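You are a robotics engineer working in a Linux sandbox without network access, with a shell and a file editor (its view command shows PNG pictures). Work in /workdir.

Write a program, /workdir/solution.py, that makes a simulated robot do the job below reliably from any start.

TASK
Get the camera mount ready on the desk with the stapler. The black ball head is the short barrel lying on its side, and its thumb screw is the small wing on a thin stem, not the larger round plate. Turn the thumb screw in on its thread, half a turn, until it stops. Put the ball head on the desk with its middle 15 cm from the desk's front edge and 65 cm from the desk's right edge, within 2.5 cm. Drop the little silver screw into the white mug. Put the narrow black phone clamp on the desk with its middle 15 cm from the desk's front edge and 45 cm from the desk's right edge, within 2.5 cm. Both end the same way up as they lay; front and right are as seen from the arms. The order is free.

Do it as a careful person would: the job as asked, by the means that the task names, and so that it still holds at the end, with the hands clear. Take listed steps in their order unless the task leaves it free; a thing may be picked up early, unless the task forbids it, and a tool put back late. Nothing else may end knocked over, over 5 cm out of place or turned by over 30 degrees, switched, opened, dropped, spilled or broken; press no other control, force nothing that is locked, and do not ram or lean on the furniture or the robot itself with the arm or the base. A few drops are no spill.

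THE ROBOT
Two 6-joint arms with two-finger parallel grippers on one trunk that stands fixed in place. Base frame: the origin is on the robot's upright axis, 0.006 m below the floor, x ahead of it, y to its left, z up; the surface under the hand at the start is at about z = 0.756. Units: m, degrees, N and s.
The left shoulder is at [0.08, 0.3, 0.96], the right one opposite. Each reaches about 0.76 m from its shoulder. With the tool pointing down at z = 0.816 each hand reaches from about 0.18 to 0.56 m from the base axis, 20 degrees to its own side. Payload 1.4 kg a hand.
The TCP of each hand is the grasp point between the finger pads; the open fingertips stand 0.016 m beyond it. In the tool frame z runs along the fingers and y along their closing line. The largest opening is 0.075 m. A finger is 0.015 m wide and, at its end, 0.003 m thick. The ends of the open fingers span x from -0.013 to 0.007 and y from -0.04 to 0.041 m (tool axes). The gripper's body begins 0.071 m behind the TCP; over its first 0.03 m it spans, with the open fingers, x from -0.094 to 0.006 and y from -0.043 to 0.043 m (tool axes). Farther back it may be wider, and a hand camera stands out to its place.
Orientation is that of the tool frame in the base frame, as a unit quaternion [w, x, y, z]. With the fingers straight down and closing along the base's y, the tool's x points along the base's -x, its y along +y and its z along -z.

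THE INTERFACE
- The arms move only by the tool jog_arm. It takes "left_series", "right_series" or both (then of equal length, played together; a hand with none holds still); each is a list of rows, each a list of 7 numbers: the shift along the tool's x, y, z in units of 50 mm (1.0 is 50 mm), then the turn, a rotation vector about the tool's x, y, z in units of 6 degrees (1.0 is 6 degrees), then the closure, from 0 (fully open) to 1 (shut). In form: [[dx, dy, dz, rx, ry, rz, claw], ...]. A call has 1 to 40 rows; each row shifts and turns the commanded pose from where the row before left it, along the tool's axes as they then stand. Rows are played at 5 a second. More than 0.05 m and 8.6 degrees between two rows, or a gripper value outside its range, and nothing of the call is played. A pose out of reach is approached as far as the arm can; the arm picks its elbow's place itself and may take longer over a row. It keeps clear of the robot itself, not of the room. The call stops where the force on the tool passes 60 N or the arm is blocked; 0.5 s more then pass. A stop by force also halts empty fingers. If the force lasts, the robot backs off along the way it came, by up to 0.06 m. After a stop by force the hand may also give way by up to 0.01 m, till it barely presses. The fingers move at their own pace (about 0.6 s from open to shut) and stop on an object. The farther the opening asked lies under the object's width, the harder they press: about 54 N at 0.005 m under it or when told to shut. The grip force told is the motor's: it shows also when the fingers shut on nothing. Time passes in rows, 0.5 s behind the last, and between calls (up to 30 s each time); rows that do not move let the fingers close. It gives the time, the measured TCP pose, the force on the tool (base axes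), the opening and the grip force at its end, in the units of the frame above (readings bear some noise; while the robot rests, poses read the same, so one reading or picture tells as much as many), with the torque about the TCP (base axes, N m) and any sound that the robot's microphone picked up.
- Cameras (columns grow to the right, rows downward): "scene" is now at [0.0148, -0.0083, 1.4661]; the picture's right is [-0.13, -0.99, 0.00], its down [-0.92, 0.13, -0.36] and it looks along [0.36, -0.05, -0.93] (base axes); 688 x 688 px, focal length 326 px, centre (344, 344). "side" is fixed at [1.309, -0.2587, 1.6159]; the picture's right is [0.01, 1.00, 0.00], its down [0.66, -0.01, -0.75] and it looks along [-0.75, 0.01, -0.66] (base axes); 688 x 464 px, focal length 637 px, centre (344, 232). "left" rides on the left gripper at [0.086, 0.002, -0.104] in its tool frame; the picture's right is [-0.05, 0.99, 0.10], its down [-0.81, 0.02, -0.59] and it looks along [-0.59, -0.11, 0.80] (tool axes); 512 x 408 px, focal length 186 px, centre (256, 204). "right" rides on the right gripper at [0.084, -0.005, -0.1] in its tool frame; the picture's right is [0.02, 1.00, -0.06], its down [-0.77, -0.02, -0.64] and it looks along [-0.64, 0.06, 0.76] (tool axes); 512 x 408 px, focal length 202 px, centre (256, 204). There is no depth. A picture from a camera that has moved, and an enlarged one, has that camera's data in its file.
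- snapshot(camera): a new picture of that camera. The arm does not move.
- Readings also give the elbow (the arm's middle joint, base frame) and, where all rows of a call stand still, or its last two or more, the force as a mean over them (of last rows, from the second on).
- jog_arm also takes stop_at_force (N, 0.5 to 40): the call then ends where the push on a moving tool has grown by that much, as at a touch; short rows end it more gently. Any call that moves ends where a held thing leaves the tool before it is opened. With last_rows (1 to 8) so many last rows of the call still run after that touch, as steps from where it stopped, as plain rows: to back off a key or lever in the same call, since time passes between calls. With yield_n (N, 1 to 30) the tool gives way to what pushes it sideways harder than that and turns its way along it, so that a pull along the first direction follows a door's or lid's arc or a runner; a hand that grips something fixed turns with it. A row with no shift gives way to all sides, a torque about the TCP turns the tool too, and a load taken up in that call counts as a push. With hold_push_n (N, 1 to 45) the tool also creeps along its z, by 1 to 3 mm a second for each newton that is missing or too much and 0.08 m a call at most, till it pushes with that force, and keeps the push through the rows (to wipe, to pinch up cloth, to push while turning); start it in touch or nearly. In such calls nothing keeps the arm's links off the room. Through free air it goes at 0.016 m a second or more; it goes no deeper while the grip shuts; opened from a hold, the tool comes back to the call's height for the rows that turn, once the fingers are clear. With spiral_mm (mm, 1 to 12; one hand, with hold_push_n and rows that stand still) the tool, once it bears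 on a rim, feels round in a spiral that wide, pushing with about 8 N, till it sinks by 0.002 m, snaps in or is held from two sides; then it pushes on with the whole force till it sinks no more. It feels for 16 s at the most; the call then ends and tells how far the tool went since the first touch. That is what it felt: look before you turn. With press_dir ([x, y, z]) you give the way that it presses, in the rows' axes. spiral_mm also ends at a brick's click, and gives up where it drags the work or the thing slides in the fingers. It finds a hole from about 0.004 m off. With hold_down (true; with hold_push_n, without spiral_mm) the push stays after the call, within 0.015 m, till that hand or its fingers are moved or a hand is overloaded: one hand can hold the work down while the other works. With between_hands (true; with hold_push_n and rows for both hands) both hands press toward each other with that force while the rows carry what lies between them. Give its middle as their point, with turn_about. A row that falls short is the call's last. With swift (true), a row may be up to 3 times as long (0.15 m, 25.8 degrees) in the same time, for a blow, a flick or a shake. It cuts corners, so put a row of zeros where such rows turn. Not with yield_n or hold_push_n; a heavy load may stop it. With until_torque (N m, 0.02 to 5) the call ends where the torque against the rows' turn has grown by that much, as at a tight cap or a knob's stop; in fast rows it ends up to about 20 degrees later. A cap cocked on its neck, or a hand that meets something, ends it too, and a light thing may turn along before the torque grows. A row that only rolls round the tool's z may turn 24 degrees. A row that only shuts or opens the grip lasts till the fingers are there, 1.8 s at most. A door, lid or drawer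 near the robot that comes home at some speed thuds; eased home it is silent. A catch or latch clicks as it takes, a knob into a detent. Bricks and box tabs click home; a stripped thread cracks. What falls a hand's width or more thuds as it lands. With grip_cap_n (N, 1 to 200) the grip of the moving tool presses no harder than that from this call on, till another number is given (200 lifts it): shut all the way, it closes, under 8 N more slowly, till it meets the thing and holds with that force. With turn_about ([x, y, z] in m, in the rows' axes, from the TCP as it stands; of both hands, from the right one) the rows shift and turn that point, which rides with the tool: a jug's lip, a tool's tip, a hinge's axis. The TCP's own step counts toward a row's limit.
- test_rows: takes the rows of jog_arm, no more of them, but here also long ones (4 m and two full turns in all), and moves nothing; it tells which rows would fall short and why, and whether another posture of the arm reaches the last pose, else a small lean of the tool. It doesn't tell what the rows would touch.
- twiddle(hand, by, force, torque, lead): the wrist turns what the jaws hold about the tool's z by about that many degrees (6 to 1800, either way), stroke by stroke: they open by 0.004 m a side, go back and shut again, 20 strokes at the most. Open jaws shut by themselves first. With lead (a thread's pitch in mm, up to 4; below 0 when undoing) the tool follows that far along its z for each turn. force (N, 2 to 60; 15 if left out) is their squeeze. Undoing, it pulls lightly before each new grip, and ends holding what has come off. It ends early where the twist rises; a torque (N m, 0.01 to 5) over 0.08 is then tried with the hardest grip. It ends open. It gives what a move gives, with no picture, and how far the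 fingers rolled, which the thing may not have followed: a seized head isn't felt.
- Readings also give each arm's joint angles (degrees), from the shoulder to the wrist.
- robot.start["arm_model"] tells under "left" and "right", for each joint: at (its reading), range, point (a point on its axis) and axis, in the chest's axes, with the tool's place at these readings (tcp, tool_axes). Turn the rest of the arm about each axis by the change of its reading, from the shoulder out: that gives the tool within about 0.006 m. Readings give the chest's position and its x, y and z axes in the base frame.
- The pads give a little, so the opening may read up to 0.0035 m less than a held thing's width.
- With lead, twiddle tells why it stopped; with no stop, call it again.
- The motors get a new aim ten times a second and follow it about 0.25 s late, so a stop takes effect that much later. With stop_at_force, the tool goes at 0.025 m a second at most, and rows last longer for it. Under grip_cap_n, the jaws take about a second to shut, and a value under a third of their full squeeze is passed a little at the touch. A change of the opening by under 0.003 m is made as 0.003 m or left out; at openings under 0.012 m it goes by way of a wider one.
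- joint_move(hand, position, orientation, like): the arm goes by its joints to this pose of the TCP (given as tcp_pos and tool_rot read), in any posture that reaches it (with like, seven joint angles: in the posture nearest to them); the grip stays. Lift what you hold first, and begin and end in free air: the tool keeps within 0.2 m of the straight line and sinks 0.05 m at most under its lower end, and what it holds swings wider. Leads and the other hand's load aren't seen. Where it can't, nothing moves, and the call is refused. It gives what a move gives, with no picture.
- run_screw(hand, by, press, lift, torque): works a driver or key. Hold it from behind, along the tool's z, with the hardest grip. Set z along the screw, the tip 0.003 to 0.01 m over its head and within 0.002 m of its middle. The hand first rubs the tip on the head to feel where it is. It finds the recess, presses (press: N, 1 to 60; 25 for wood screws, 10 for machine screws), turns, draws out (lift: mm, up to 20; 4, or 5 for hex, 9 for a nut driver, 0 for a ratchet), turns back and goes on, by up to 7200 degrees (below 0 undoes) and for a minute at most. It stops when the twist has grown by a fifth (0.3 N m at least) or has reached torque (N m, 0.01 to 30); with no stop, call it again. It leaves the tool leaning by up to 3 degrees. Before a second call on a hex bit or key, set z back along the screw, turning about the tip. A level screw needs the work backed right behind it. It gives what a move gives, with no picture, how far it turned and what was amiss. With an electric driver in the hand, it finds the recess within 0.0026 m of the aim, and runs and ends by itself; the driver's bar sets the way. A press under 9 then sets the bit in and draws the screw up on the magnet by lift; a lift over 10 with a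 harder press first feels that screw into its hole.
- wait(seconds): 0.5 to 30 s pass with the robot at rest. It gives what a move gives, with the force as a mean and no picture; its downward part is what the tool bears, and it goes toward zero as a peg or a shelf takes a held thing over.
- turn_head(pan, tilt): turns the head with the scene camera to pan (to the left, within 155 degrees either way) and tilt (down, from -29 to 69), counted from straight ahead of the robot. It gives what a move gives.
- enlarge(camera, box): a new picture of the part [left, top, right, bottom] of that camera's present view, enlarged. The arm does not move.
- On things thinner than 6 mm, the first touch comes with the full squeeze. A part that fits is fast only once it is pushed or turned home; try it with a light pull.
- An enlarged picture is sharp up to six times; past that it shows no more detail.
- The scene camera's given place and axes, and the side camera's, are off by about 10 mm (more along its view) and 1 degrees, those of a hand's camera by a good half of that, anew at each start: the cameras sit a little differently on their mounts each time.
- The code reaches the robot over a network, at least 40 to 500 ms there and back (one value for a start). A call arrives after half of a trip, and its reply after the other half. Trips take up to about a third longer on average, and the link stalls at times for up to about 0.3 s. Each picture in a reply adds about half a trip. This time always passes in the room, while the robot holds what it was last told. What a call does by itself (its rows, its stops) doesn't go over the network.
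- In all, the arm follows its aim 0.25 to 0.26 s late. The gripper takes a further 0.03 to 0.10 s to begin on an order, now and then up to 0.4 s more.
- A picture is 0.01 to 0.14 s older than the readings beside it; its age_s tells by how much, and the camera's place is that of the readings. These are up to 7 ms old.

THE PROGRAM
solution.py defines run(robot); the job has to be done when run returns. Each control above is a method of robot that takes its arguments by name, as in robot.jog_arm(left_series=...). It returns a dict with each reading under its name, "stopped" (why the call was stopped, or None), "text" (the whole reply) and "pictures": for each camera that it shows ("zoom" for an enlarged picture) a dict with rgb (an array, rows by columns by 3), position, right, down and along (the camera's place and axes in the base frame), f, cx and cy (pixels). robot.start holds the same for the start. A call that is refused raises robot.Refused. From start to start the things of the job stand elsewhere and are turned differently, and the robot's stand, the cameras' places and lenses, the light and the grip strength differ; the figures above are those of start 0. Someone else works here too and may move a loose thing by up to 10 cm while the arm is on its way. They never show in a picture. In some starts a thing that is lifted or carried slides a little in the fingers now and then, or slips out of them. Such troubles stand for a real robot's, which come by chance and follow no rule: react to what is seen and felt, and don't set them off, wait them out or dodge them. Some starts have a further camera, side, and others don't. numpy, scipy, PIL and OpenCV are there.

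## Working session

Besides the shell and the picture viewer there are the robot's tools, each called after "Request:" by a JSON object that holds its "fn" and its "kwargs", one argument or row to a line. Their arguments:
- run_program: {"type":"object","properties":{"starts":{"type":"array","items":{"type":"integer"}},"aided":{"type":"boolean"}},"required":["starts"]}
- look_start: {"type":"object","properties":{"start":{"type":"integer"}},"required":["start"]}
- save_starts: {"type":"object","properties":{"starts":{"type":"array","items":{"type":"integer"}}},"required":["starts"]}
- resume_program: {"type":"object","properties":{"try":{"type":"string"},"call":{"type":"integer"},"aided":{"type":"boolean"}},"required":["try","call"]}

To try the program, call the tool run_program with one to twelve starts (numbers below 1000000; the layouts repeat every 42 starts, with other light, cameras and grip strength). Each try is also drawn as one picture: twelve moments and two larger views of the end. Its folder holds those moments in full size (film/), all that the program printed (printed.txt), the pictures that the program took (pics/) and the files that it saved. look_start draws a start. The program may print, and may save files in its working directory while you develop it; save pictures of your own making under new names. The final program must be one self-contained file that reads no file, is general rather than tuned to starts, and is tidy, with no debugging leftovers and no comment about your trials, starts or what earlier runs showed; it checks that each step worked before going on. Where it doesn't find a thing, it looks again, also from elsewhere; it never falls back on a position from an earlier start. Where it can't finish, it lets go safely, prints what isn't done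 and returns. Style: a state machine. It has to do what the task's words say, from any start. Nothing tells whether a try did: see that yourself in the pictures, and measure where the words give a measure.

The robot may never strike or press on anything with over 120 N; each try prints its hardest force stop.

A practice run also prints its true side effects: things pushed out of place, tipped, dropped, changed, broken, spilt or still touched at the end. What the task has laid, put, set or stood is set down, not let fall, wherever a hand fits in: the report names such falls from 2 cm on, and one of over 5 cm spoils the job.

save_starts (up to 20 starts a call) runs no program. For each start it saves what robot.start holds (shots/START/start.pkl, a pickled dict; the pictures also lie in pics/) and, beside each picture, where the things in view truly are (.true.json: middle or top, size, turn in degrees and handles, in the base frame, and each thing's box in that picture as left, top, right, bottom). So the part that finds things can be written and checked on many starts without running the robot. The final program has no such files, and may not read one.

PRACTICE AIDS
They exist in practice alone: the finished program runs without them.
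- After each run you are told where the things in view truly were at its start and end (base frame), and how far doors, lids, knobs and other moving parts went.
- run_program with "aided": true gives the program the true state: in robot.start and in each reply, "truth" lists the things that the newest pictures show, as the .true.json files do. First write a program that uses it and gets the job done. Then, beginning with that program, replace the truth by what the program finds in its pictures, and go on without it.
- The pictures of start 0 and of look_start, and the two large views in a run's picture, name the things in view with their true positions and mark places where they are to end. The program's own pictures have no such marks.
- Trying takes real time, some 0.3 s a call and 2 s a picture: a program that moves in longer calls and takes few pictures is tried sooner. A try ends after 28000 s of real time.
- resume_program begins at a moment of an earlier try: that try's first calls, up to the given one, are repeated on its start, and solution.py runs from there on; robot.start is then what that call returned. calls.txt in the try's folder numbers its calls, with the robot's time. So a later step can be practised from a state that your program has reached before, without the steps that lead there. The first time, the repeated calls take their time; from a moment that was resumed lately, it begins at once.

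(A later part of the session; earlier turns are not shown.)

Request:
{"fn": "run_program", "kwargs": {
  "starts": [0],
  "aided": true
}}

```text
start 0: the program ran to its end; ended at 429 s after 262 calls; force stops 0; side effects: none; picture: runs/011_start0/film.png
truly, at the start (base frame, m): camera ball head middle [0.367, 0.11, 0.773], turned -73.0 degrees; ball head thumb screw middle [0.361, 0.138, 0.773], turned to 0.0 degrees (shut 0.0, open 180.0); front right desk top [0.449, -0.069, 0.756], turned -90.0 degrees; furniture screw middle [0.351, -0.174, 0.762], turned 146.0 degrees; mug middle [0.467, -0.337, 0.801], turned -85.0 degrees; phone clamp middle [0.59, -0.169, 0.769], turned 137.0 degrees; ball head camera plate middle [0.395, 0.098, 0.773], turned to -0.0 degrees (shut 0.0, open 120.0); clamp jaw middle [0.564, -0.197, 0.767], slid to -0.0 (shut 0.0, open 0.032); stapler arm middle [0.638, 0.214, 0.798], turned to 0.0 degrees (shut 0.0, open 7.0); staple magazine middle [0.637, 0.217, 0.777], turned to -0.0 degrees (shut 0.0, open 6.0); stapler middle [0.637, 0.215, 0.769], turned -76.0 degrees; phone stand cradle middle [0.706, 0.101, 0.793], turned to 0.0 degrees (shut 0.0, open 50.0); phone stand middle [0.702, 0.099, 0.766], turned -87.0 degrees
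truly, at the end (base frame, m): camera ball head middle [0.309, -0.026, 0.773], turned -30.0 degrees; ball head thumb screw middle [0.286, -0.009, 0.773], turned to 180.0 degrees (shut 0.0, open 180.0); front right desk top [0.449, -0.069, 0.756], turned -90.0 degrees; furniture screw middle [0.46, -0.317, 0.768], turned 57.0 degrees; mug middle [0.467, -0.337, 0.801], turned -85.0 degrees; phone clamp middle [0.321, -0.219, 0.769], turned 105.0 degrees
truly, parts that move: ball head thumb screw turns from 0 (shut) to 180 (open) degrees: 0 at the start, 0 to 180 on the way, 180 at the end; ball head camera plate turns from 0 (shut) to 120 (open) degrees: -0 at the start, -0 to 0.2 on the way, 0.2 at the end; clamp jaw slides from 0 (shut) to 32 (open) mm: -0 at the start, -0 to -0 on the way, -0 at the end; stapler arm turns from 0 (shut) to 7 (open) degrees: 0 at the start, 0 to 0 on the way, 0 at the end; staple magazine turns from 0 (shut) to 6 (open) degrees: -0 at the start, -0 to -0 on the way, -0 at the end; phone stand cradle turns from 0 (shut) to 50 (open) degrees: 0 at the start, 0 to 0 on the way, 0 at the end
```

```bash
cd /workdir && wc -l src/*.py && grep -v "route" runs/011_start0/trace.txt | cut -c1-150
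```

```text
   10 src/00_head.py
  104 src/10_geometry.py
   92 src/20_shapes.py
  192 src/30_pictures.py
  114 src/40_kinematics.py
  233 src/50_finding.py
  235 src/60_robot.py
  244 src/70_planning.py
  292 src/80_job.py
 1516 total
  0    0.0 == prepare cpu 0 real 0 
  5   12.8   desk ('[162 -685 748]', 0.4, '[620 1218]')
  7   12.8   mug [471 -323 748] turn 280 s0.987 q0.94
  8   12.8   dark ball head [370 112 766] turn 17 s1.012 bend 1 q0.72
  9   12.8   dark clamp [591 -178 748] turn 47 s1.010 bend 0 q0.88
 10   12.8   glitter q0.67 turn 150 [352 -178 754]
 19   35.1   touch left n8 [362.5 -21.8 773.0]
 21   37.7   grip left 75 -> 75.0 0.0
 23   39.0   grip left 25 -> 24.8 0.1
 24   39.0   mount [-3.6 -3.5 2.3][0.3 0.6 -0.1] q0.57
 34   63.2   touch right n8 [442.5 -79.4 773.5]
 36   65.8   grip right 75 -> 74.7 0.1
 38   67.3   grip right 25 -> 24.6 0.0
 39   67.3   mount [0.1 -0.3 4.3][0.2 0.2 0.2] q0.63
 41   75.0   desk ('[162 -673 757]', 0.4, '[610 1198]')
 41   75.0 == choose cpu 8 real 66 []
 43   75.0   mug [465 -319 757] turn 280 s0.974 q0.96
 44   75.0   dark ball head [366 110 775] turn 17 s1.000 bend 1 q0.74
 45   75.0   dark clamp [583 -175 757] turn 47 s0.997 bend 0 q0.89
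 46   75.0   glitter q0.66 turn 150 [348 -176 763]
 46   75.0 == take_screw cpu 12 real 75 
 46   75.0   take screw right margin 60 cost 0.0 [-1 5 12] [-90 -18 0]
 48   87.4   glitter q0.57 turn 150 [347 -173 763]
 48   87.4   sight right [2.7 5.0 4.7][1.0 -0.5 -0.0] +- [3.4 4.6 5.5][2.7 2.6 2.3]  True
 50   90.6   settle right n2 [-1.4 -0.4 -0.7][-0.1 0.3 0.0] lead [4 0 3] F [-2 1 -3]
 51   90.6   glitter q0.65 turn 150 [347 -173 763]
 51   90.6   sight right [-0.2 6.9 4.0][0.2 -2.2 0.0] +- [2.6 4.5 3.9][2.3 2.2 2.3]  True
 52   92.0   grip right 32 -> 32.4 0.1
 53   92.9   settle right n1 [0.0 -0.4 0.7][-0.3 -0.3 -0.1] lead [0 -0 -2] F [-0 2 0]
 55   94.7   settle right n2 [-0.1 0.3 -0.8][0.2 -0.3 0.1] lead [-1 -0 1] F [2 1 -2]
 56   95.9       ~ furniture screw [0.354, -0.174, 0.763] 142.0 26
 56   95.9   grip right 0 -> 9.7 53.4
 57   97.3       ~ furniture screw [0.352, -0.174, 0.78] 142.0 26
 57   97.3   settle right n1 [-1.7 -0.7 -2.2][-0.1 0.4 0.0] lead [3 2 5] F [0 -0 -4]
 57   97.3 == drop_screw cpu 13 real 91 
 58  102.1       ~ furniture screw [0.472, -0.325, 0.9] 81.0 26
 59  102.1   sight right [-2.9 1.0 6.3][-0.1 -3.9 -0.2] +- [0.4 0.6 0.6][0.5 0.5 2.0] q0.90 True
 60  104.2       ~ furniture screw [0.471, -0.323, 0.861] 79.0 28
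 60  104.2   settle right n1 [-1.5 -0.6 -1.0][0.0 0.4 -0.0] lead [0 2 -5] F [2 -2 1]
 61  105.6       ~ furniture screw [0.474, -0.322, 0.842] 79.0 27
 61  105.6   settle right n1 [1.6 0.5 -0.4][0.2 -0.2 -0.3] lead [-2 1 -4] F [2 -1 1]
 62  107.0       ~ furniture screw [0.473, -0.322, 0.822] 79.0 26
 62  107.0   settle right n1 [0.4 -0.4 1.4][-0.2 -0.2 -0.2] lead [-2 1 -6] F [1 -0 2]
 63  108.7       ~ furniture screw [0.46, -0.317, 0.768] 57.0 41
 63  108.7   grip right 19 -> 18.6 0.2
 65  115.5 == choose cpu 14 real 109 ['screw']
 67  115.5   mug [465 -319 757] turn 280 s0.974 q0.95
 68  115.5   dark ball head [366 110 775] turn 17 s1.000 bend 1 q0.74
 69  115.5   dark clamp [583 -175 757] turn 47 s0.997 bend 0 q0.89
 69  115.5 == take_ball_head cpu 19 real 119 
 69  115.5   take ball head right margin 29 cost 1.0 [-26 0 5] [0 -28 0]
 71  128.6   sight right [-7.0 9.0 1.9][2.0 -3.2 -0.6] +- [0.5 0.5 0.7][0.5 0.6 0.3] q0.91 True
 76  133.5   settle right n5 [1.2 0.7 -0.4][0.2 -0.1 -0.0] lead [2 3 9] F [-1 -2 -2]
 77  133.5   sight right [-7.8 9.7 1.6][2.1 -3.1 -0.5] +- [0.4 0.3 0.4][0.4 0.4 0.2] q0.92 True
 78  135.1   grip right 56 -> 55.9 0.1
 79  136.5   settle right n1 [-0.3 0.7 1.8][0.1 -0.2 0.1] lead [-1 -1 -6] F [0 0 2]
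 85  142.4   settle right n6 [-0.2 0.6 0.9][0.1 -0.2 0.1] lead [-3 -3 -6] F [-1 -1 1]
 86  144.1   grip right 0 -> 34.0 54.0
 87  145.7       ~ camera ball head [0.362, 0.103, 0.779] -73.0 2
 87  145.7   settle right n1 [-4.6 -6.6 -12.6][-1.9 1.4 0.0] lead [5 8 17] F [2 4 -3]
 87  145.7 == present cpu 20 real 142 
 88  150.9       ~ camera ball head [0.395, -0.028, 0.815] -110.0 39
 89  152.1       ~ camera ball head [0.401, -0.026, 0.824] -110.0 41
 89  152.1   settle right n1 [-0.2 -1.6 -3.4][-0.3 0.4 -0.4] lead [7 5 15] F [2 2 -3]
 89  152.1 == turn_thumb_screw cpu 20 real 150 
 91  161.1   settle left n1 [0.1 0.1 -0.9][-0.1 -0.0 0.3] lead [0 -3 -2] F [-4 1 -0]
 92  161.1   sight left [-0.8 6.7 -5.6][0.6 -1.6 0.9] +- [0.5 0.5 2.0][0.5 0.9 0.6] q0.88 True
 93  163.1   settle left n1 [2.2 -0.8 -0.7][-0.1 -0.2 -0.2] lead [-0 -3 -1] F [-8 2 2]
 94  163.1   sight left [-0.7 6.6 -5.7][0.3 -1.6 0.9] +- [0.3 0.3 1.3][0.5 0.7 0.5] q0.89 True
 95  164.5   grip left 16 -> 15.9 0.0
 99  167.8   settle left n4 [-0.7 -0.1 -0.2][0.1 -0.0 0.0] lead [3 -2 8] F [1 0 -2]
101  170.0   settle left n2 [-0.4 0.1 -0.8][0.1 0.3 0.1] lead [-3 -1 -5] F [2 1 0]
102  171.2   roll 89.3 lead [-1.8 3.2 4.9][-1.0 0.3 -0.8] T -0.01 0.00 F [-0 0 2] w4.1 h34.0 -0.0
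102  171.2   grip left 0 -> 4.1 54.0
103  173.0       ~ ball head thumb screw 29.2
103  173.0   roll 60.4 lead [0.1 4.0 5.0][-0.7 0.8 -0.4] T -0.00 0.29 F [-9 2 2] w4.1 h34.0 29.2
104  175.0       ~ ball head thumb screw 59.3
104  175.0   roll 32.6 lead [1.6 3.9 4.1][-0.3 1.1 -0.5] T -0.06 -0.05 F [-2 0 1] w4.1 h34.0 59.3
105  176.9       ~ camera ball head [0.398, -0.028, 0.82] -111.0 40
105  176.9       ~ ball head thumb screw 88.7
105  176.9   roll 5.5 lead [2.0 1.7 1.1][-0.5 0.5 0.4] T -0.00 -0.04 F [-2 0 1] w4.1 h34.0 88.7
106  178.9       ~ ball head thumb screw 118.2
106  178.9   roll -21.9 lead [2.5 0.1 -1.0][-0.8 0.8 0.6] T -0.06 -0.10 F [0 -2 1] w4.1 h34.0 118.2
107  180.9       ~ ball head thumb screw 147.9
107  180.9   roll -49.5 lead [2.9 -1.4 -0.8][-0.2 1.0 0.7] T -0.10 0.28 F [10 -3 -0] w3.9 h34.0 147.9
108  182.1       ~ ball head thumb screw 158.3
108  182.1   roll -59.3 lead [2.4 -1.8 -1.0][-0.0 0.8 0.3] T -0.14 0.23 F [8 -3 -0] w3.9 h34.0 158.3
109  183.3       ~ ball head thumb screw 168.1
109  183.3   roll -68.8 lead [1.5 -2.6 -0.4][0.2 0.9 0.5] T -0.08 0.26 F [7 -3 -1] w3.9 h34.0 168.1
110  184.1       ~ ball head thumb screw 170.6
110  184.1   roll -71.4 lead [2.1 -2.6 -0.8][0.0 0.8 0.9] T -0.14 0.14 F [6 -2 -0] w3.9 h34.0 170.6
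111  185.0       ~ ball head thumb screw 174.3
111  185.0   roll -74.5 lead [1.9 -2.4 -0.9][0.3 0.9 0.2] T -0.12 0.29 F [9 -4 -0] w3.9 h34.0 174.3
112  185.8       ~ ball head thumb screw 176.8
112  185.8   roll -77.3 lead [1.4 -3.0 -0.7][0.3 0.7 0.7] T -0.06 0.18 F [5 -2 0] w3.9 h34.0 176.8
113  186.5       ~ ball head thumb screw 180.0
113  186.5   roll -80.5 lead [1.2 -3.3 -0.5][0.2 0.7 0.4] T -0.06 0.21 F [6 -3 -0] w3.9 h34.0 180.0
114  187.3   roll -82.2 lead [1.3 -3.3 -0.3][0.4 0.7 1.6] T -0.39 -0.10 F [6 -3 -1] w4.1 h34.0 180.0
115  188.2   roll -84.1 lead [2.2 -2.8 -0.4][0.6 0.8 2.3] T -0.66 -0.13 F [11 -4 0] w4.1 h34.0 180.0
116  189.0   roll -87.3 lead [2.6 -3.0 0.4][0.7 0.9 2.1] T -0.56 -0.23 F [6 -5 1] w4.4 h34.0 180.0
117  189.9       ~ camera ball head [0.398, -0.031, 0.822] -111.0 40
117  189.9   roll -90.8 lead [3.5 -4.1 0.0][0.9 1.1 1.6] T -0.49 -0.03 F [9 -4 0] w4.4 h34.0 180.0
118  190.7   roll -94.0 lead [4.1 -4.3 -0.3][0.7 1.2 1.6] T -0.43 -0.23 F [4 -2 2] w4.1 h34.0 180.0
119  191.4   roll -92.9 lead [0.3 -0.2 -0.1][0.2 -0.0 0.8] T -0.23 0.04 F [6 -2 1] w4.1 h34.0 180.0
120  193.3   grip left 14 -> 14.0 0.2
121  194.7       ~ camera ball head [0.398, -0.027, 0.826] -111.0 42
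123  206.1 == set_down cpu 22 real 227 
124  212.7       ~ camera ball head [0.31, -0.031, 0.791] -31.0 10
125  213.8       ~ camera ball head [0.311, -0.029, 0.787] -31.0 11
127  215.6   settle right n3 [-1.2 -1.3 -2.3][-0.4 0.2 0.1] lead [4 7 7] F [1 0 -3]
128  216.4       ~ camera ball head [0.313, -0.025, 0.788] -30.0 12
130  218.0       ~ camera ball head [0.314, -0.024, 0.783] -30.0 12
131  218.8       ~ camera ball head [0.314, -0.024, 0.779] -30.0 12
132  219.6       ~ camera ball head [0.317, -0.021, 0.78] -30.0 13
133  220.3       ~ camera ball head [0.32, -0.018, 0.78] -30.0 14
134  221.1   touch right n7 [302.4 -36.1 778.7]
135  222.3       ~ camera ball head [0.324, -0.016, 0.773] -33.0 0
135  222.3   grip right 52 -> 52.0 0.0
136  224.7   settle right n1 [-0.1 -0.4 -2.6][-0.1 0.1 0.1] lead [-0 2 5] F [0 1 -2]
137  232.4 == choose cpu 23 real 256 ['screw', 'thumb screw']
139  232.4   mug [465 -319 757] turn 280 s0.974 q0.93
140  232.4   dark ball head [323 -15 774] turn 58 s0.985 bend -0 q0.64
141  232.4   dark clamp [583 -175 757] turn 47 s0.997 bend 0 q0.89
141  232.4 == take_to_goal cpu 28 real 268 
141  232.4   take ball head right margin 28 cost 1.0 [-26 0 5] [0 -28 0]
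143  246.5   sight right [-3.2 9.2 3.1][2.2 -3.4 0.1] +- [0.5 0.6 0.7][0.7 0.5 0.3] q0.91 True
145  249.3   settle right n2 [0.0 0.7 -0.8][0.0 0.0 0.2] lead [-0 4 4] F [3 2 -1]
146  249.3   sight right [-2.2 8.5 3.0][2.0 -3.3 0.0] +- [0.3 0.4 0.5][0.5 0.3 0.3] q0.90 True
147  250.7   grip right 56 -> 55.9 0.2
148  251.9   settle right n1 [-0.2 -0.2 -0.8][-0.1 0.3 -0.1] lead [-3 1 -2] F [1 0 2]
153  256.8   settle right n5 [0.6 0.0 -0.9][0.1 -0.0 0.1] lead [-0 3 6] F [2 2 -1]
154  257.9   grip right 0 -> 34.0 54.2
155  259.3       ~ camera ball head [0.321, -0.019, 0.79] -33.0 1
156  260.1   settle right n2 [-1.0 -1.8 -1.0][-0.2 0.4 0.0] lead [5 9 11] F [-2 -2 -3]
156  260.1 == set_down cpu 30 real 289 
157  262.3       ~ camera ball head [0.306, -0.031, 0.784] -32.0 2
158  263.5       ~ camera ball head [0.305, -0.026, 0.779] -31.0 1
160  265.2   settle right n3 [-2.6 -2.5 -3.4][-0.7 0.5 0.1] lead [6 8 10] F [0 1 -6]
162  266.8       ~ camera ball head [0.308, -0.023, 0.781] -31.0 0
164  268.4       ~ camera ball head [0.31, -0.021, 0.775] -31.0 0
165  269.2       ~ camera ball head [0.312, -0.018, 0.774] -31.0 1
166  270.0       ~ camera ball head [0.315, -0.015, 0.774] -31.0 2
167  270.8   touch right n7 [301.9 -36.9 778.3]
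168  271.9   grip right 52 -> 52.0 0.0
169  274.3   settle right n1 [0.3 -0.8 -3.9][-0.5 0.1 -0.1] lead [-1 3 7] F [2 2 -3]
170  282.1 == choose cpu 32 real 311 ['screw', 'thumb screw']
172  282.1   mug [465 -319 757] turn 280 s0.973 q0.96
173  282.1   dark ball head [315 -14 774] turn 59 s0.985 bend -0 q0.67
174  282.1   dark clamp [583 -175 757] turn 47 s0.997 bend 0 q0.89
174  282.1 == take_to_goal cpu 37 real 322 
174  282.1   take ball head right margin 28 cost 1.0 [-26 0 5] [0 -28 0]
176  296.4   sight right [-3.1 9.3 3.4][2.1 -3.2 0.0] +- [0.4 0.5 0.5][0.5 0.3 0.3] q0.92 True
178  299.0   settle right n2 [-0.8 -0.6 -1.6][0.0 0.4 0.1] lead [-1 4 5] F [-2 -3 -0]
179  299.0   sight right [-2.9 9.6 3.2][2.0 -3.2 0.0] +- [0.3 0.4 0.4][0.5 0.3 0.2] q0.92 True
180  300.4   grip right 56 -> 55.9 0.1
181  301.5   settle right n1 [-0.3 -0.1 -1.6][-0.2 0.1 0.2] lead [-3 1 -1] F [-0 -1 2]
182  302.9   settle right n1 [0.1 0.6 -1.0][-0.2 0.1 0.2] lead [-3 -0 -2] F [-0 -0 2]
183  304.1   grip right 0 -> 34.0 54.2
184  305.7       ~ camera ball head [0.312, -0.02, 0.785] -31.0 2
185  306.7       ~ camera ball head [0.315, -0.016, 0.792] -31.0 1
185  306.7   settle right n2 [-0.7 -1.0 -0.3][-0.3 0.3 -0.0] lead [5 8 10] F [0 0 -2]
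185  306.7 == set_down cpu 39 real 339 
186  308.9       ~ camera ball head [0.305, -0.027, 0.786] -30.0 2
187  310.1       ~ camera ball head [0.305, -0.026, 0.781] -30.0 1
189  311.9   settle right n3 [-3.5 -3.6 -3.9][-1.0 0.9 0.1] lead [4 7 9] F [-1 -1 -4]
192  314.2       ~ camera ball head [0.307, -0.024, 0.777] -30.0 1
194  315.8       ~ camera ball head [0.311, -0.021, 0.774] -30.0 0
195  316.6       ~ camera ball head [0.313, -0.018, 0.774] -30.0 1
196  317.4       ~ camera ball head [0.317, -0.014, 0.775] -30.0 2
197  318.1   touch right n8 [303.0 -35.7 777.4]
198  319.3   grip right 52 -> 52.2 0.0
199  321.5   settle right n1 [-1.4 -2.6 -4.0][-0.6 0.5 0.1] lead [0 4 6] F [0 -0 -3]
200  329.1 == choose cpu 40 real 361 ['screw', 'thumb screw']
202  329.1   mug [465 -319 757] turn 280 s0.973 q0.95
203  329.1   dark ball head [316 -13 774] turn 59 s0.985 bend -0 q0.66
204  329.1   dark clamp [583 -175 757] turn 47 s0.997 bend 0 q0.89
204  329.1 == take_to_goal cpu 45 real 373 
204  329.1   take ball head right margin 28 cost 1.0 [-26 0 5] [0 -28 0]
206  344.0   sight right [-3.7 9.8 3.4][2.1 -3.2 0.2] +- [0.4 0.5 0.5][0.5 0.3 0.3] q0.94 True
207  345.6   settle right n1 [-0.0 -0.8 -1.5][0.1 -0.3 0.1] lead [-4 1 -3] F [0 -0 2]
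208  345.6   sight right [-2.8 9.5 3.6][2.1 -3.2 0.1] +- [0.3 0.4 0.4][0.5 0.3 0.2] q0.91 True
209  346.9   grip right 56 -> 55.9 0.0
212  349.7   settle right n3 [-0.7 -1.3 -1.1][-0.3 0.2 0.3] lead [-2 3 4] F [-3 -2 -1]
214  352.1   settle right n2 [-0.2 -0.0 -1.0][-0.0 0.0 0.1] lead [-2 3 2] F [2 0 -1]
215  353.3   grip right 0 -> 34.0 54.2
216  354.6       ~ camera ball head [0.311, -0.022, 0.774] -30.0 1
217  355.4   settle right n2 [-1.0 -1.2 -0.8][-0.2 0.3 -0.3] lead [3 7 8] F [2 0 -2]
217  355.4 == set_down cpu 47 real 391 
218  357.6       ~ camera ball head [0.304, -0.031, 0.774] -30.0 0
219  358.8       ~ camera ball head [0.309, -0.026, 0.773] -30.0 0
221  360.6   settle right n3 [3.3 2.1 3.8][0.6 -0.8 0.1] lead [-14 -7 -15] F [-1 -3 10]
222  361.4       ~ camera ball head [0.312, -0.022, 0.773] -30.0 1
223  362.2       ~ camera ball head [0.309, -0.025, 0.773] -30.0 0
223  362.2   touch right n2 [298.2 -41.2 794.3]
224  363.4   grip right 50 -> 49.9 0.1
225  365.6   settle right n1 [-4.0 -3.5 -3.7][-0.7 1.0 -0.2] lead [-1 5 6] F [0 -1 -3]
226  372.9 == choose cpu 49 real 408 ['screw', 'thumb screw']
228  372.9   mug [465 -319 757] turn 280 s0.973 q0.95
229  372.9   dark ball head [308 -25 774] turn 61 s0.985 bend 0 q0.66
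230  372.9   dark clamp [583 -175 757] turn 47 s0.997 bend 0 q0.89
230  372.9 == take_to_goal cpu 54 real 420 
230  372.9   take clamp right margin 29 cost 3.0 [-32 12 30] [-90 -18 0]
232  386.4   sight right [0.0 1.1 1.2][0.0 -3.8 -0.6] +- [0.9 1.8 1.0][1.0 0.9 0.9] q0.88 True
237  391.5   settle right n5 [-0.1 -0.2 -0.1][0.1 0.2 -0.1] lead [2 2 7] F [-6 -2 -2]
238  391.5   sight right [0.4 2.6 0.7][-0.1 -3.8 -0.6] +- [0.7 1.2 0.7][0.8 0.7 0.8] q0.91 True
239  393.1   grip right 32 -> 32.4 0.0
240  394.6   settle right n1 [1.0 -1.3 0.4][-0.4 0.0 -0.4] lead [-2 -1 -5] F [-9 -2 1]
242  396.8   settle right n2 [-0.1 -0.2 0.3][-0.0 0.0 0.3] lead [-2 1 -4] F [3 1 0]
243  398.4   grip right 0 -> 8.7 54.0
244  399.9       ~ phone clamp [0.584, -0.169, 0.783] 137.0 1
245  400.9   settle right n2 [-1.9 -0.3 -2.7][-0.3 0.6 -0.1] lead [3 5 10] F [6 1 -1]
245  400.9 == set_down cpu 56 real 441 
246  406.0       ~ phone clamp [0.322, -0.218, 0.789] 105.0 1
247  407.2       ~ phone clamp [0.315, -0.22, 0.777] 105.0 1
248  408.4       ~ phone clamp [0.32, -0.216, 0.779] 105.0 0
249  409.4   settle right n3 [0.5 -2.4 0.3][-0.1 0.2 -0.3] lead [-0 1 2] F [1 -0 -0]
251  411.0       ~ phone clamp [0.321, -0.218, 0.776] 105.0 0
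252  411.7       ~ phone clamp [0.321, -0.218, 0.772] 105.0 0
255  414.1   touch right n6 [276.9 -220.3 786.5]
256  415.3   grip right 26 -> 26.7 0.0
257  417.7   settle right n1 [0.4 0.1 -1.3][-0.0 0.2 -0.0] lead [1 2 3] F [-0 0 -2]
258  423.3 == choose cpu 57 real 469 ['ball head', 'screw', 'thumb screw']
260  423.3   mug [465 -319 757] turn 280 s0.974 q0.95
261  423.3   dark ball head [308 -25 774] turn 61 s0.985 bend 0 q0.65
262  423.3   dark clamp [312 -221 757] turn 15 s0.996 bend 0 q0.88
262  423.3 == finish cpu 62 real 480 ['ball head', 'clamp', 'screw', 'thumb screw']
```

View /workdir/runs/011_start0/film.png

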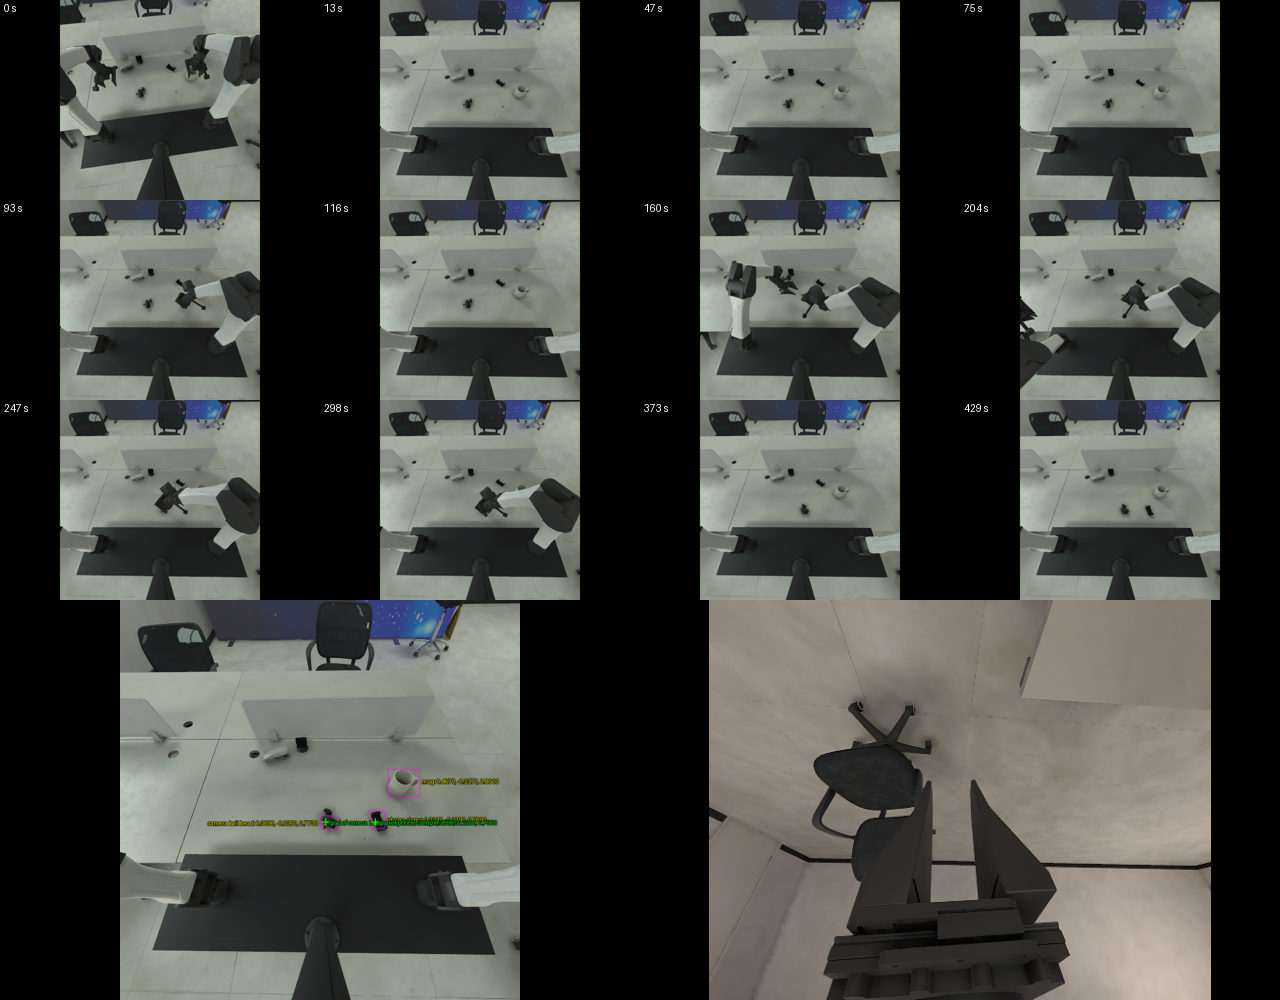

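```bash
cd /workdir && ls && wc -l src/*.py && cat src/00_head.py src/10_geometry.py src/20_shapes.py
```

```text
__pycache__
build.sh
dev
pics
runs
shots
solution.py
src
start0
   10 src/00_head.py
  104 src/10_geometry.py
   92 src/20_shapes.py
  192 src/30_pictures.py
  114 src/40_kinematics.py
  233 src/50_finding.py
  235 src/60_robot.py
  244 src/70_planning.py
  292 src/80_job.py
 1516 total
"""Gets the camera mount ready: thumb screw turned in, ball head and phone clamp in their places, screw in the mug."""

import math
from collections import Counter, namedtuple

import cv2
import numpy as np
from scipy import ndimage
from scipy.spatial.transform import Rotation

# --------------------------------------------------------------------------- geometry

UP = np.array([0.0, 0.0, 1.0])


def rot(axis, degrees):
    """Rotation matrix about the x, y or z axis."""
    c, s = math.cos(math.radians(degrees)), math.sin(math.radians(degrees))
    return np.array({"x": [[1, 0, 0], [0, c, -s], [0, s, c]],
                     "y": [[c, 0, s], [0, 1, 0], [-s, 0, c]],
                     "z": [[c, -s, 0], [s, c, 0], [0, 0, 1]]}[axis], float)


def pose(position=(0, 0, 0), rotation=None):
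    T = np.eye(4)
    T[:3, 3] = position
    if rotation is not None:
        T[:3, :3] = rotation
    return T


def inverse(T):
    return pose(-T[:3, :3].T @ T[:3, 3], T[:3, :3].T)


def apply(T, points):
    return np.asarray(points, float) @ T[:3, :3].T + T[:3, 3]


def moved(T, parts):
    return [apply(T, part) for part in parts]


def shifted(poses, shift):
    poses = np.array(poses)
    poses[..., :3, 3] += shift
    return poses


def nudge(six):
    """Pose from a shift and a rotation vector."""
    return pose(six[:3], cv2.Rodrigues(np.asarray(six[3:6], float))[0])


def unit(v):
    return v / (np.linalg.norm(v, axis=-1, keepdims=True) + 1e-12)


def wrap(degrees, period=360.0):
    return (degrees + period / 2) % period - period / 2


def heading(v):
    return math.degrees(math.atan2(v[1], v[0]))


def turn_between(A, B):
    """Rotation vector, in A's axes, that turns pose A into pose B."""
    return Rotation.from_matrix(A[:3, :3].T @ B[:3, :3]).as_rotvec()


def twist(A, B):
    """Shift and rotation vector, in base axes, that lead from pose A to pose B."""
    return np.r_[B[:3, 3] - A[:3, 3], A[:3, :3] @ turn_between(A, B)]


def twisted(poses, six):
    """Poses shifted, and turned about their own origins, in base axes."""
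    poses = np.array(poses)
    poses[..., :3, :3] = nudge(six)[:3, :3] @ poses[..., :3, :3]
    poses[..., :3, 3] += six[:3]
    return poses


def gap(A, B):
    """Distance (m) and angle (degrees) between two poses."""
    return np.linalg.norm(A[:3, 3] - B[:3, 3]), math.degrees(np.linalg.norm(turn_between(A, B)))


def line(A, B, step=0.02, turn=6.0):
    """Poses on the straight way from A (left out) to B."""
    distance, angle = gap(A, B)
    share = np.linspace(0, 1, 1 + max(1, math.ceil(distance / step), math.ceil(angle / turn)))[1:, None]
    way = np.tile(np.eye(4), (len(share), 1, 1))
    way[:, :3, :3] = A[:3, :3] @ Rotation.from_rotvec(share * turn_between(A, B)).as_matrix()
    way[:, :3, 3] = A[:3, 3] + share * (B[:3, 3] - A[:3, 3])
    return way


def box(x, y, z):
    return np.array([[a, b, c] for a in x for b in y for c in z], float)


def cube(middle, half):
    return box(*[(-half, half)] * 3) + middle


def lathe(axis, centre, profile, sides=28):
    """Corners of a round solid about axis 0, 1 or 2; profile lists (place along the axis, radius)."""
    a = np.linspace(0, 2 * np.pi, sides, endpoint=False)
    rings = [np.stack([np.full(sides, at), r * np.cos(a), r * np.sin(a)], 1) for at, r in profile]
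    return np.roll(np.vstack(rings), axis, axis=1) + centre


# --------------------------------------------------------------------------- shapes (lists of convex parts, m)

# The top of the robot's own shoulder plate, in the base frame.
SHOULDER_PLATE = box((-0.0814, 0.1641), (-0.44, 0.44), (0.848,))

# The desk's usual width and its depth up to the seam under the divider; how high other things on it may be.
DESK_WIDTH, DESK_DEPTH = 1.203, 0.613
CLUTTER_HEIGHT = 0.065

# The hand, in the tool frame.
TIP = 0.016
FULL_OPENING = 0.075
FINGER = [np.vstack([box((-0.0064, 0.005), (0.0005, 0.003), (TIP,)),
                     box((-0.0074, 0.006), (0.0005, 0.003), (0.015,)),
                     box((-0.0274, 0.006), (0.0005, 0.0077), (-0.0116,))]),
          np.vstack([box((-0.0274, 0.006), (0.0005, 0.0077), (-0.0116,)),
                     box((-0.066, 0.006), (0.0035, 0.0261), (-0.056,))])]


def fingers(opening):
    return [(part + [0, opening / 2, 0]) * [1, side, 1] for side in (1, -1) for part in FINGER]


def hand_parts(opening):
    half = max(0.045, opening / 2 + 0.027)
    return fingers(opening) + [box((-0.094, 0.008), (-half, half), (-0.078, -0.054)),
                               box((-0.094, 0.008), (-0.043, 0.043), (-0.12, -0.07))]


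def hand_spheres(opening, camera):
    """Spheres (x, y, z, radius) that cover the fingers, and others that cover the rest of the hand."""
    blade = []
    for z in (0.014, 0.008, 0.0, -0.01, -0.022, -0.036, -0.05):
        back = np.interp(-z, (-0.016, 0.038, 0.057), (-0.007, -0.05, -0.094))
        r = np.interp(-z, (-0.016, 0.012, 0.056), (0.003, 0.0077, 0.026)) / 2
        for x in np.linspace(back + r, 0.006 - r, 2 + int((0.006 - back) / 0.02)):
            blade += [(x, side * (opening / 2 + r), z, r) for side in (1, -1)]
    half = max(0.03, opening / 2 + 0.015)
    body = [(x, y, -0.068, 0.015) for x in (-0.082, -0.057, -0.031, -0.006) for y in (-half, 0, half)]
    body += [(x, y, -0.09, 0.018) for x in (-0.08, -0.044, -0.008) for y in (-0.028, 0.028)]
    body += [(-0.047, 0, z, 0.037) for z in (-0.115, -0.145, -0.18)]
    housing = camera[:3, 3] - 0.015 * camera[:3, 2]
    body += [(x, housing[1], housing[2] - 0.004, 0.011) for x in (0.0, 0.02, 0.04, 0.06)] + [(*housing, 0.019)]
    return np.array(blade), np.array(body)


# The ball head: x along the barrel toward the ball, y toward the thumb screw, origin in the barrel's middle.
BARREL_RADIUS = 0.0174
BALL = np.array([0.0233, 0.0, 0.0])
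WING = np.array([0.0024, 0.030, 0.0])


def wing(angle=0.0):
    block = np.vstack([box((-0.0023, 0.0023), (-0.0034, 0.0034), (-0.0072, 0.0072)),
                       box((-0.0013, 0.0013), (-0.0044, 0.0044), (-0.0072, 0.0072)),
                       box((-0.0013, 0.0013), (-0.0034, 0.0034), (-0.0082, 0.0082))])
    return apply(pose(WING, rot("y", -angle)), block)


BALL_HEAD_BODY = [
    lathe(0, 0, [(-0.0313, 0.0174), (-0.024, 0.0174), (0.0114, 0.0172), (0.0174, 0.0142)]),
    lathe(0, BALL, [(0.0122 * math.sin(a), 0.0122 * math.cos(a)) for a in np.radians(np.arange(-40, 81, 20))], 20),
    np.vstack([box((0.0174,), (-0.008, 0.008), (-0.011, 0.011)), box((0.0174,), (0,), (-0.0142, 0.0142)),
               box((0.031,), (-0.0045, 0.0045), (-0.0128, 0.0128))]),
    lathe(1, (WING[0], 0, 0), [(0.01, 0.0024), (0.027, 0.0024)], 12)]
BALL_HEAD_PLATE = [lathe(1, 0, [(0, 0.0039), (-0.03, 0.0039)], 12),
                   lathe(1, 0, [(-0.0249, 0.005), (-0.0305, 0.0173), (-0.0396, 0.0173)])]


def ball_head(plate_angle=0.0, wing_angle=0.0):
    swing = pose(BALL, rot("z", plate_angle))
    return BALL_HEAD_BODY + [apply(swing, part) for part in BALL_HEAD_PLATE] + [wing(wing_angle)]


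# The phone clamp on its back: x along it, origin under its middle.
CLAMP_JAW = np.vstack([box((0.0245, 0.037), (-0.0168, 0.0168), (0.0, 0.008)),
                       box((0.0285, 0.0365), (-0.0167, 0.0167), (0.0253,))])
CLAMP = [box((-0.037, 0.037), (-0.0168, 0.0168), (0.0, 0.008)), CLAMP_JAW, CLAMP_JAW * [-1, 1, 1]]

# The mug: x toward its handle, origin under its middle.
MUG_RADIUS, MUG_HEIGHT = 0.039, 0.095
MUG_RIM = lathe(2, 0, [(MUG_HEIGHT - 0.001, MUG_RADIUS)], 48)
MUG_HANDLE = np.array([[0.045, 0, 0.078], [0.053, 0, 0.081], [0.061, 0, 0.079], [0.068, 0, 0.073], [0.072, 0, 0.064],
                       [0.073, 0, 0.054]])
MUG = [lathe(2, 0, [(0, MUG_RADIUS - 0.002), (MUG_HEIGHT, MUG_RADIUS)]),
       np.vstack([box((0.035, x), (-0.007, 0.007), (z,)) for x, z in ((0.045, 0.015), (0.078, 0.05), (0.07, 0.084))])]

# The little screw on its side: x toward its tip, origin in its middle.
SCREW = [part @ rot("y", 11).T for part in (lathe(0, 0, [(-0.0058, 0.004), (-0.0046, 0.0059), (-0.0022, 0.0059)], 20),
                                            lathe(0, 0, [(-0.003, 0.0032), (0.0056, 0.0032)], 16))]
```

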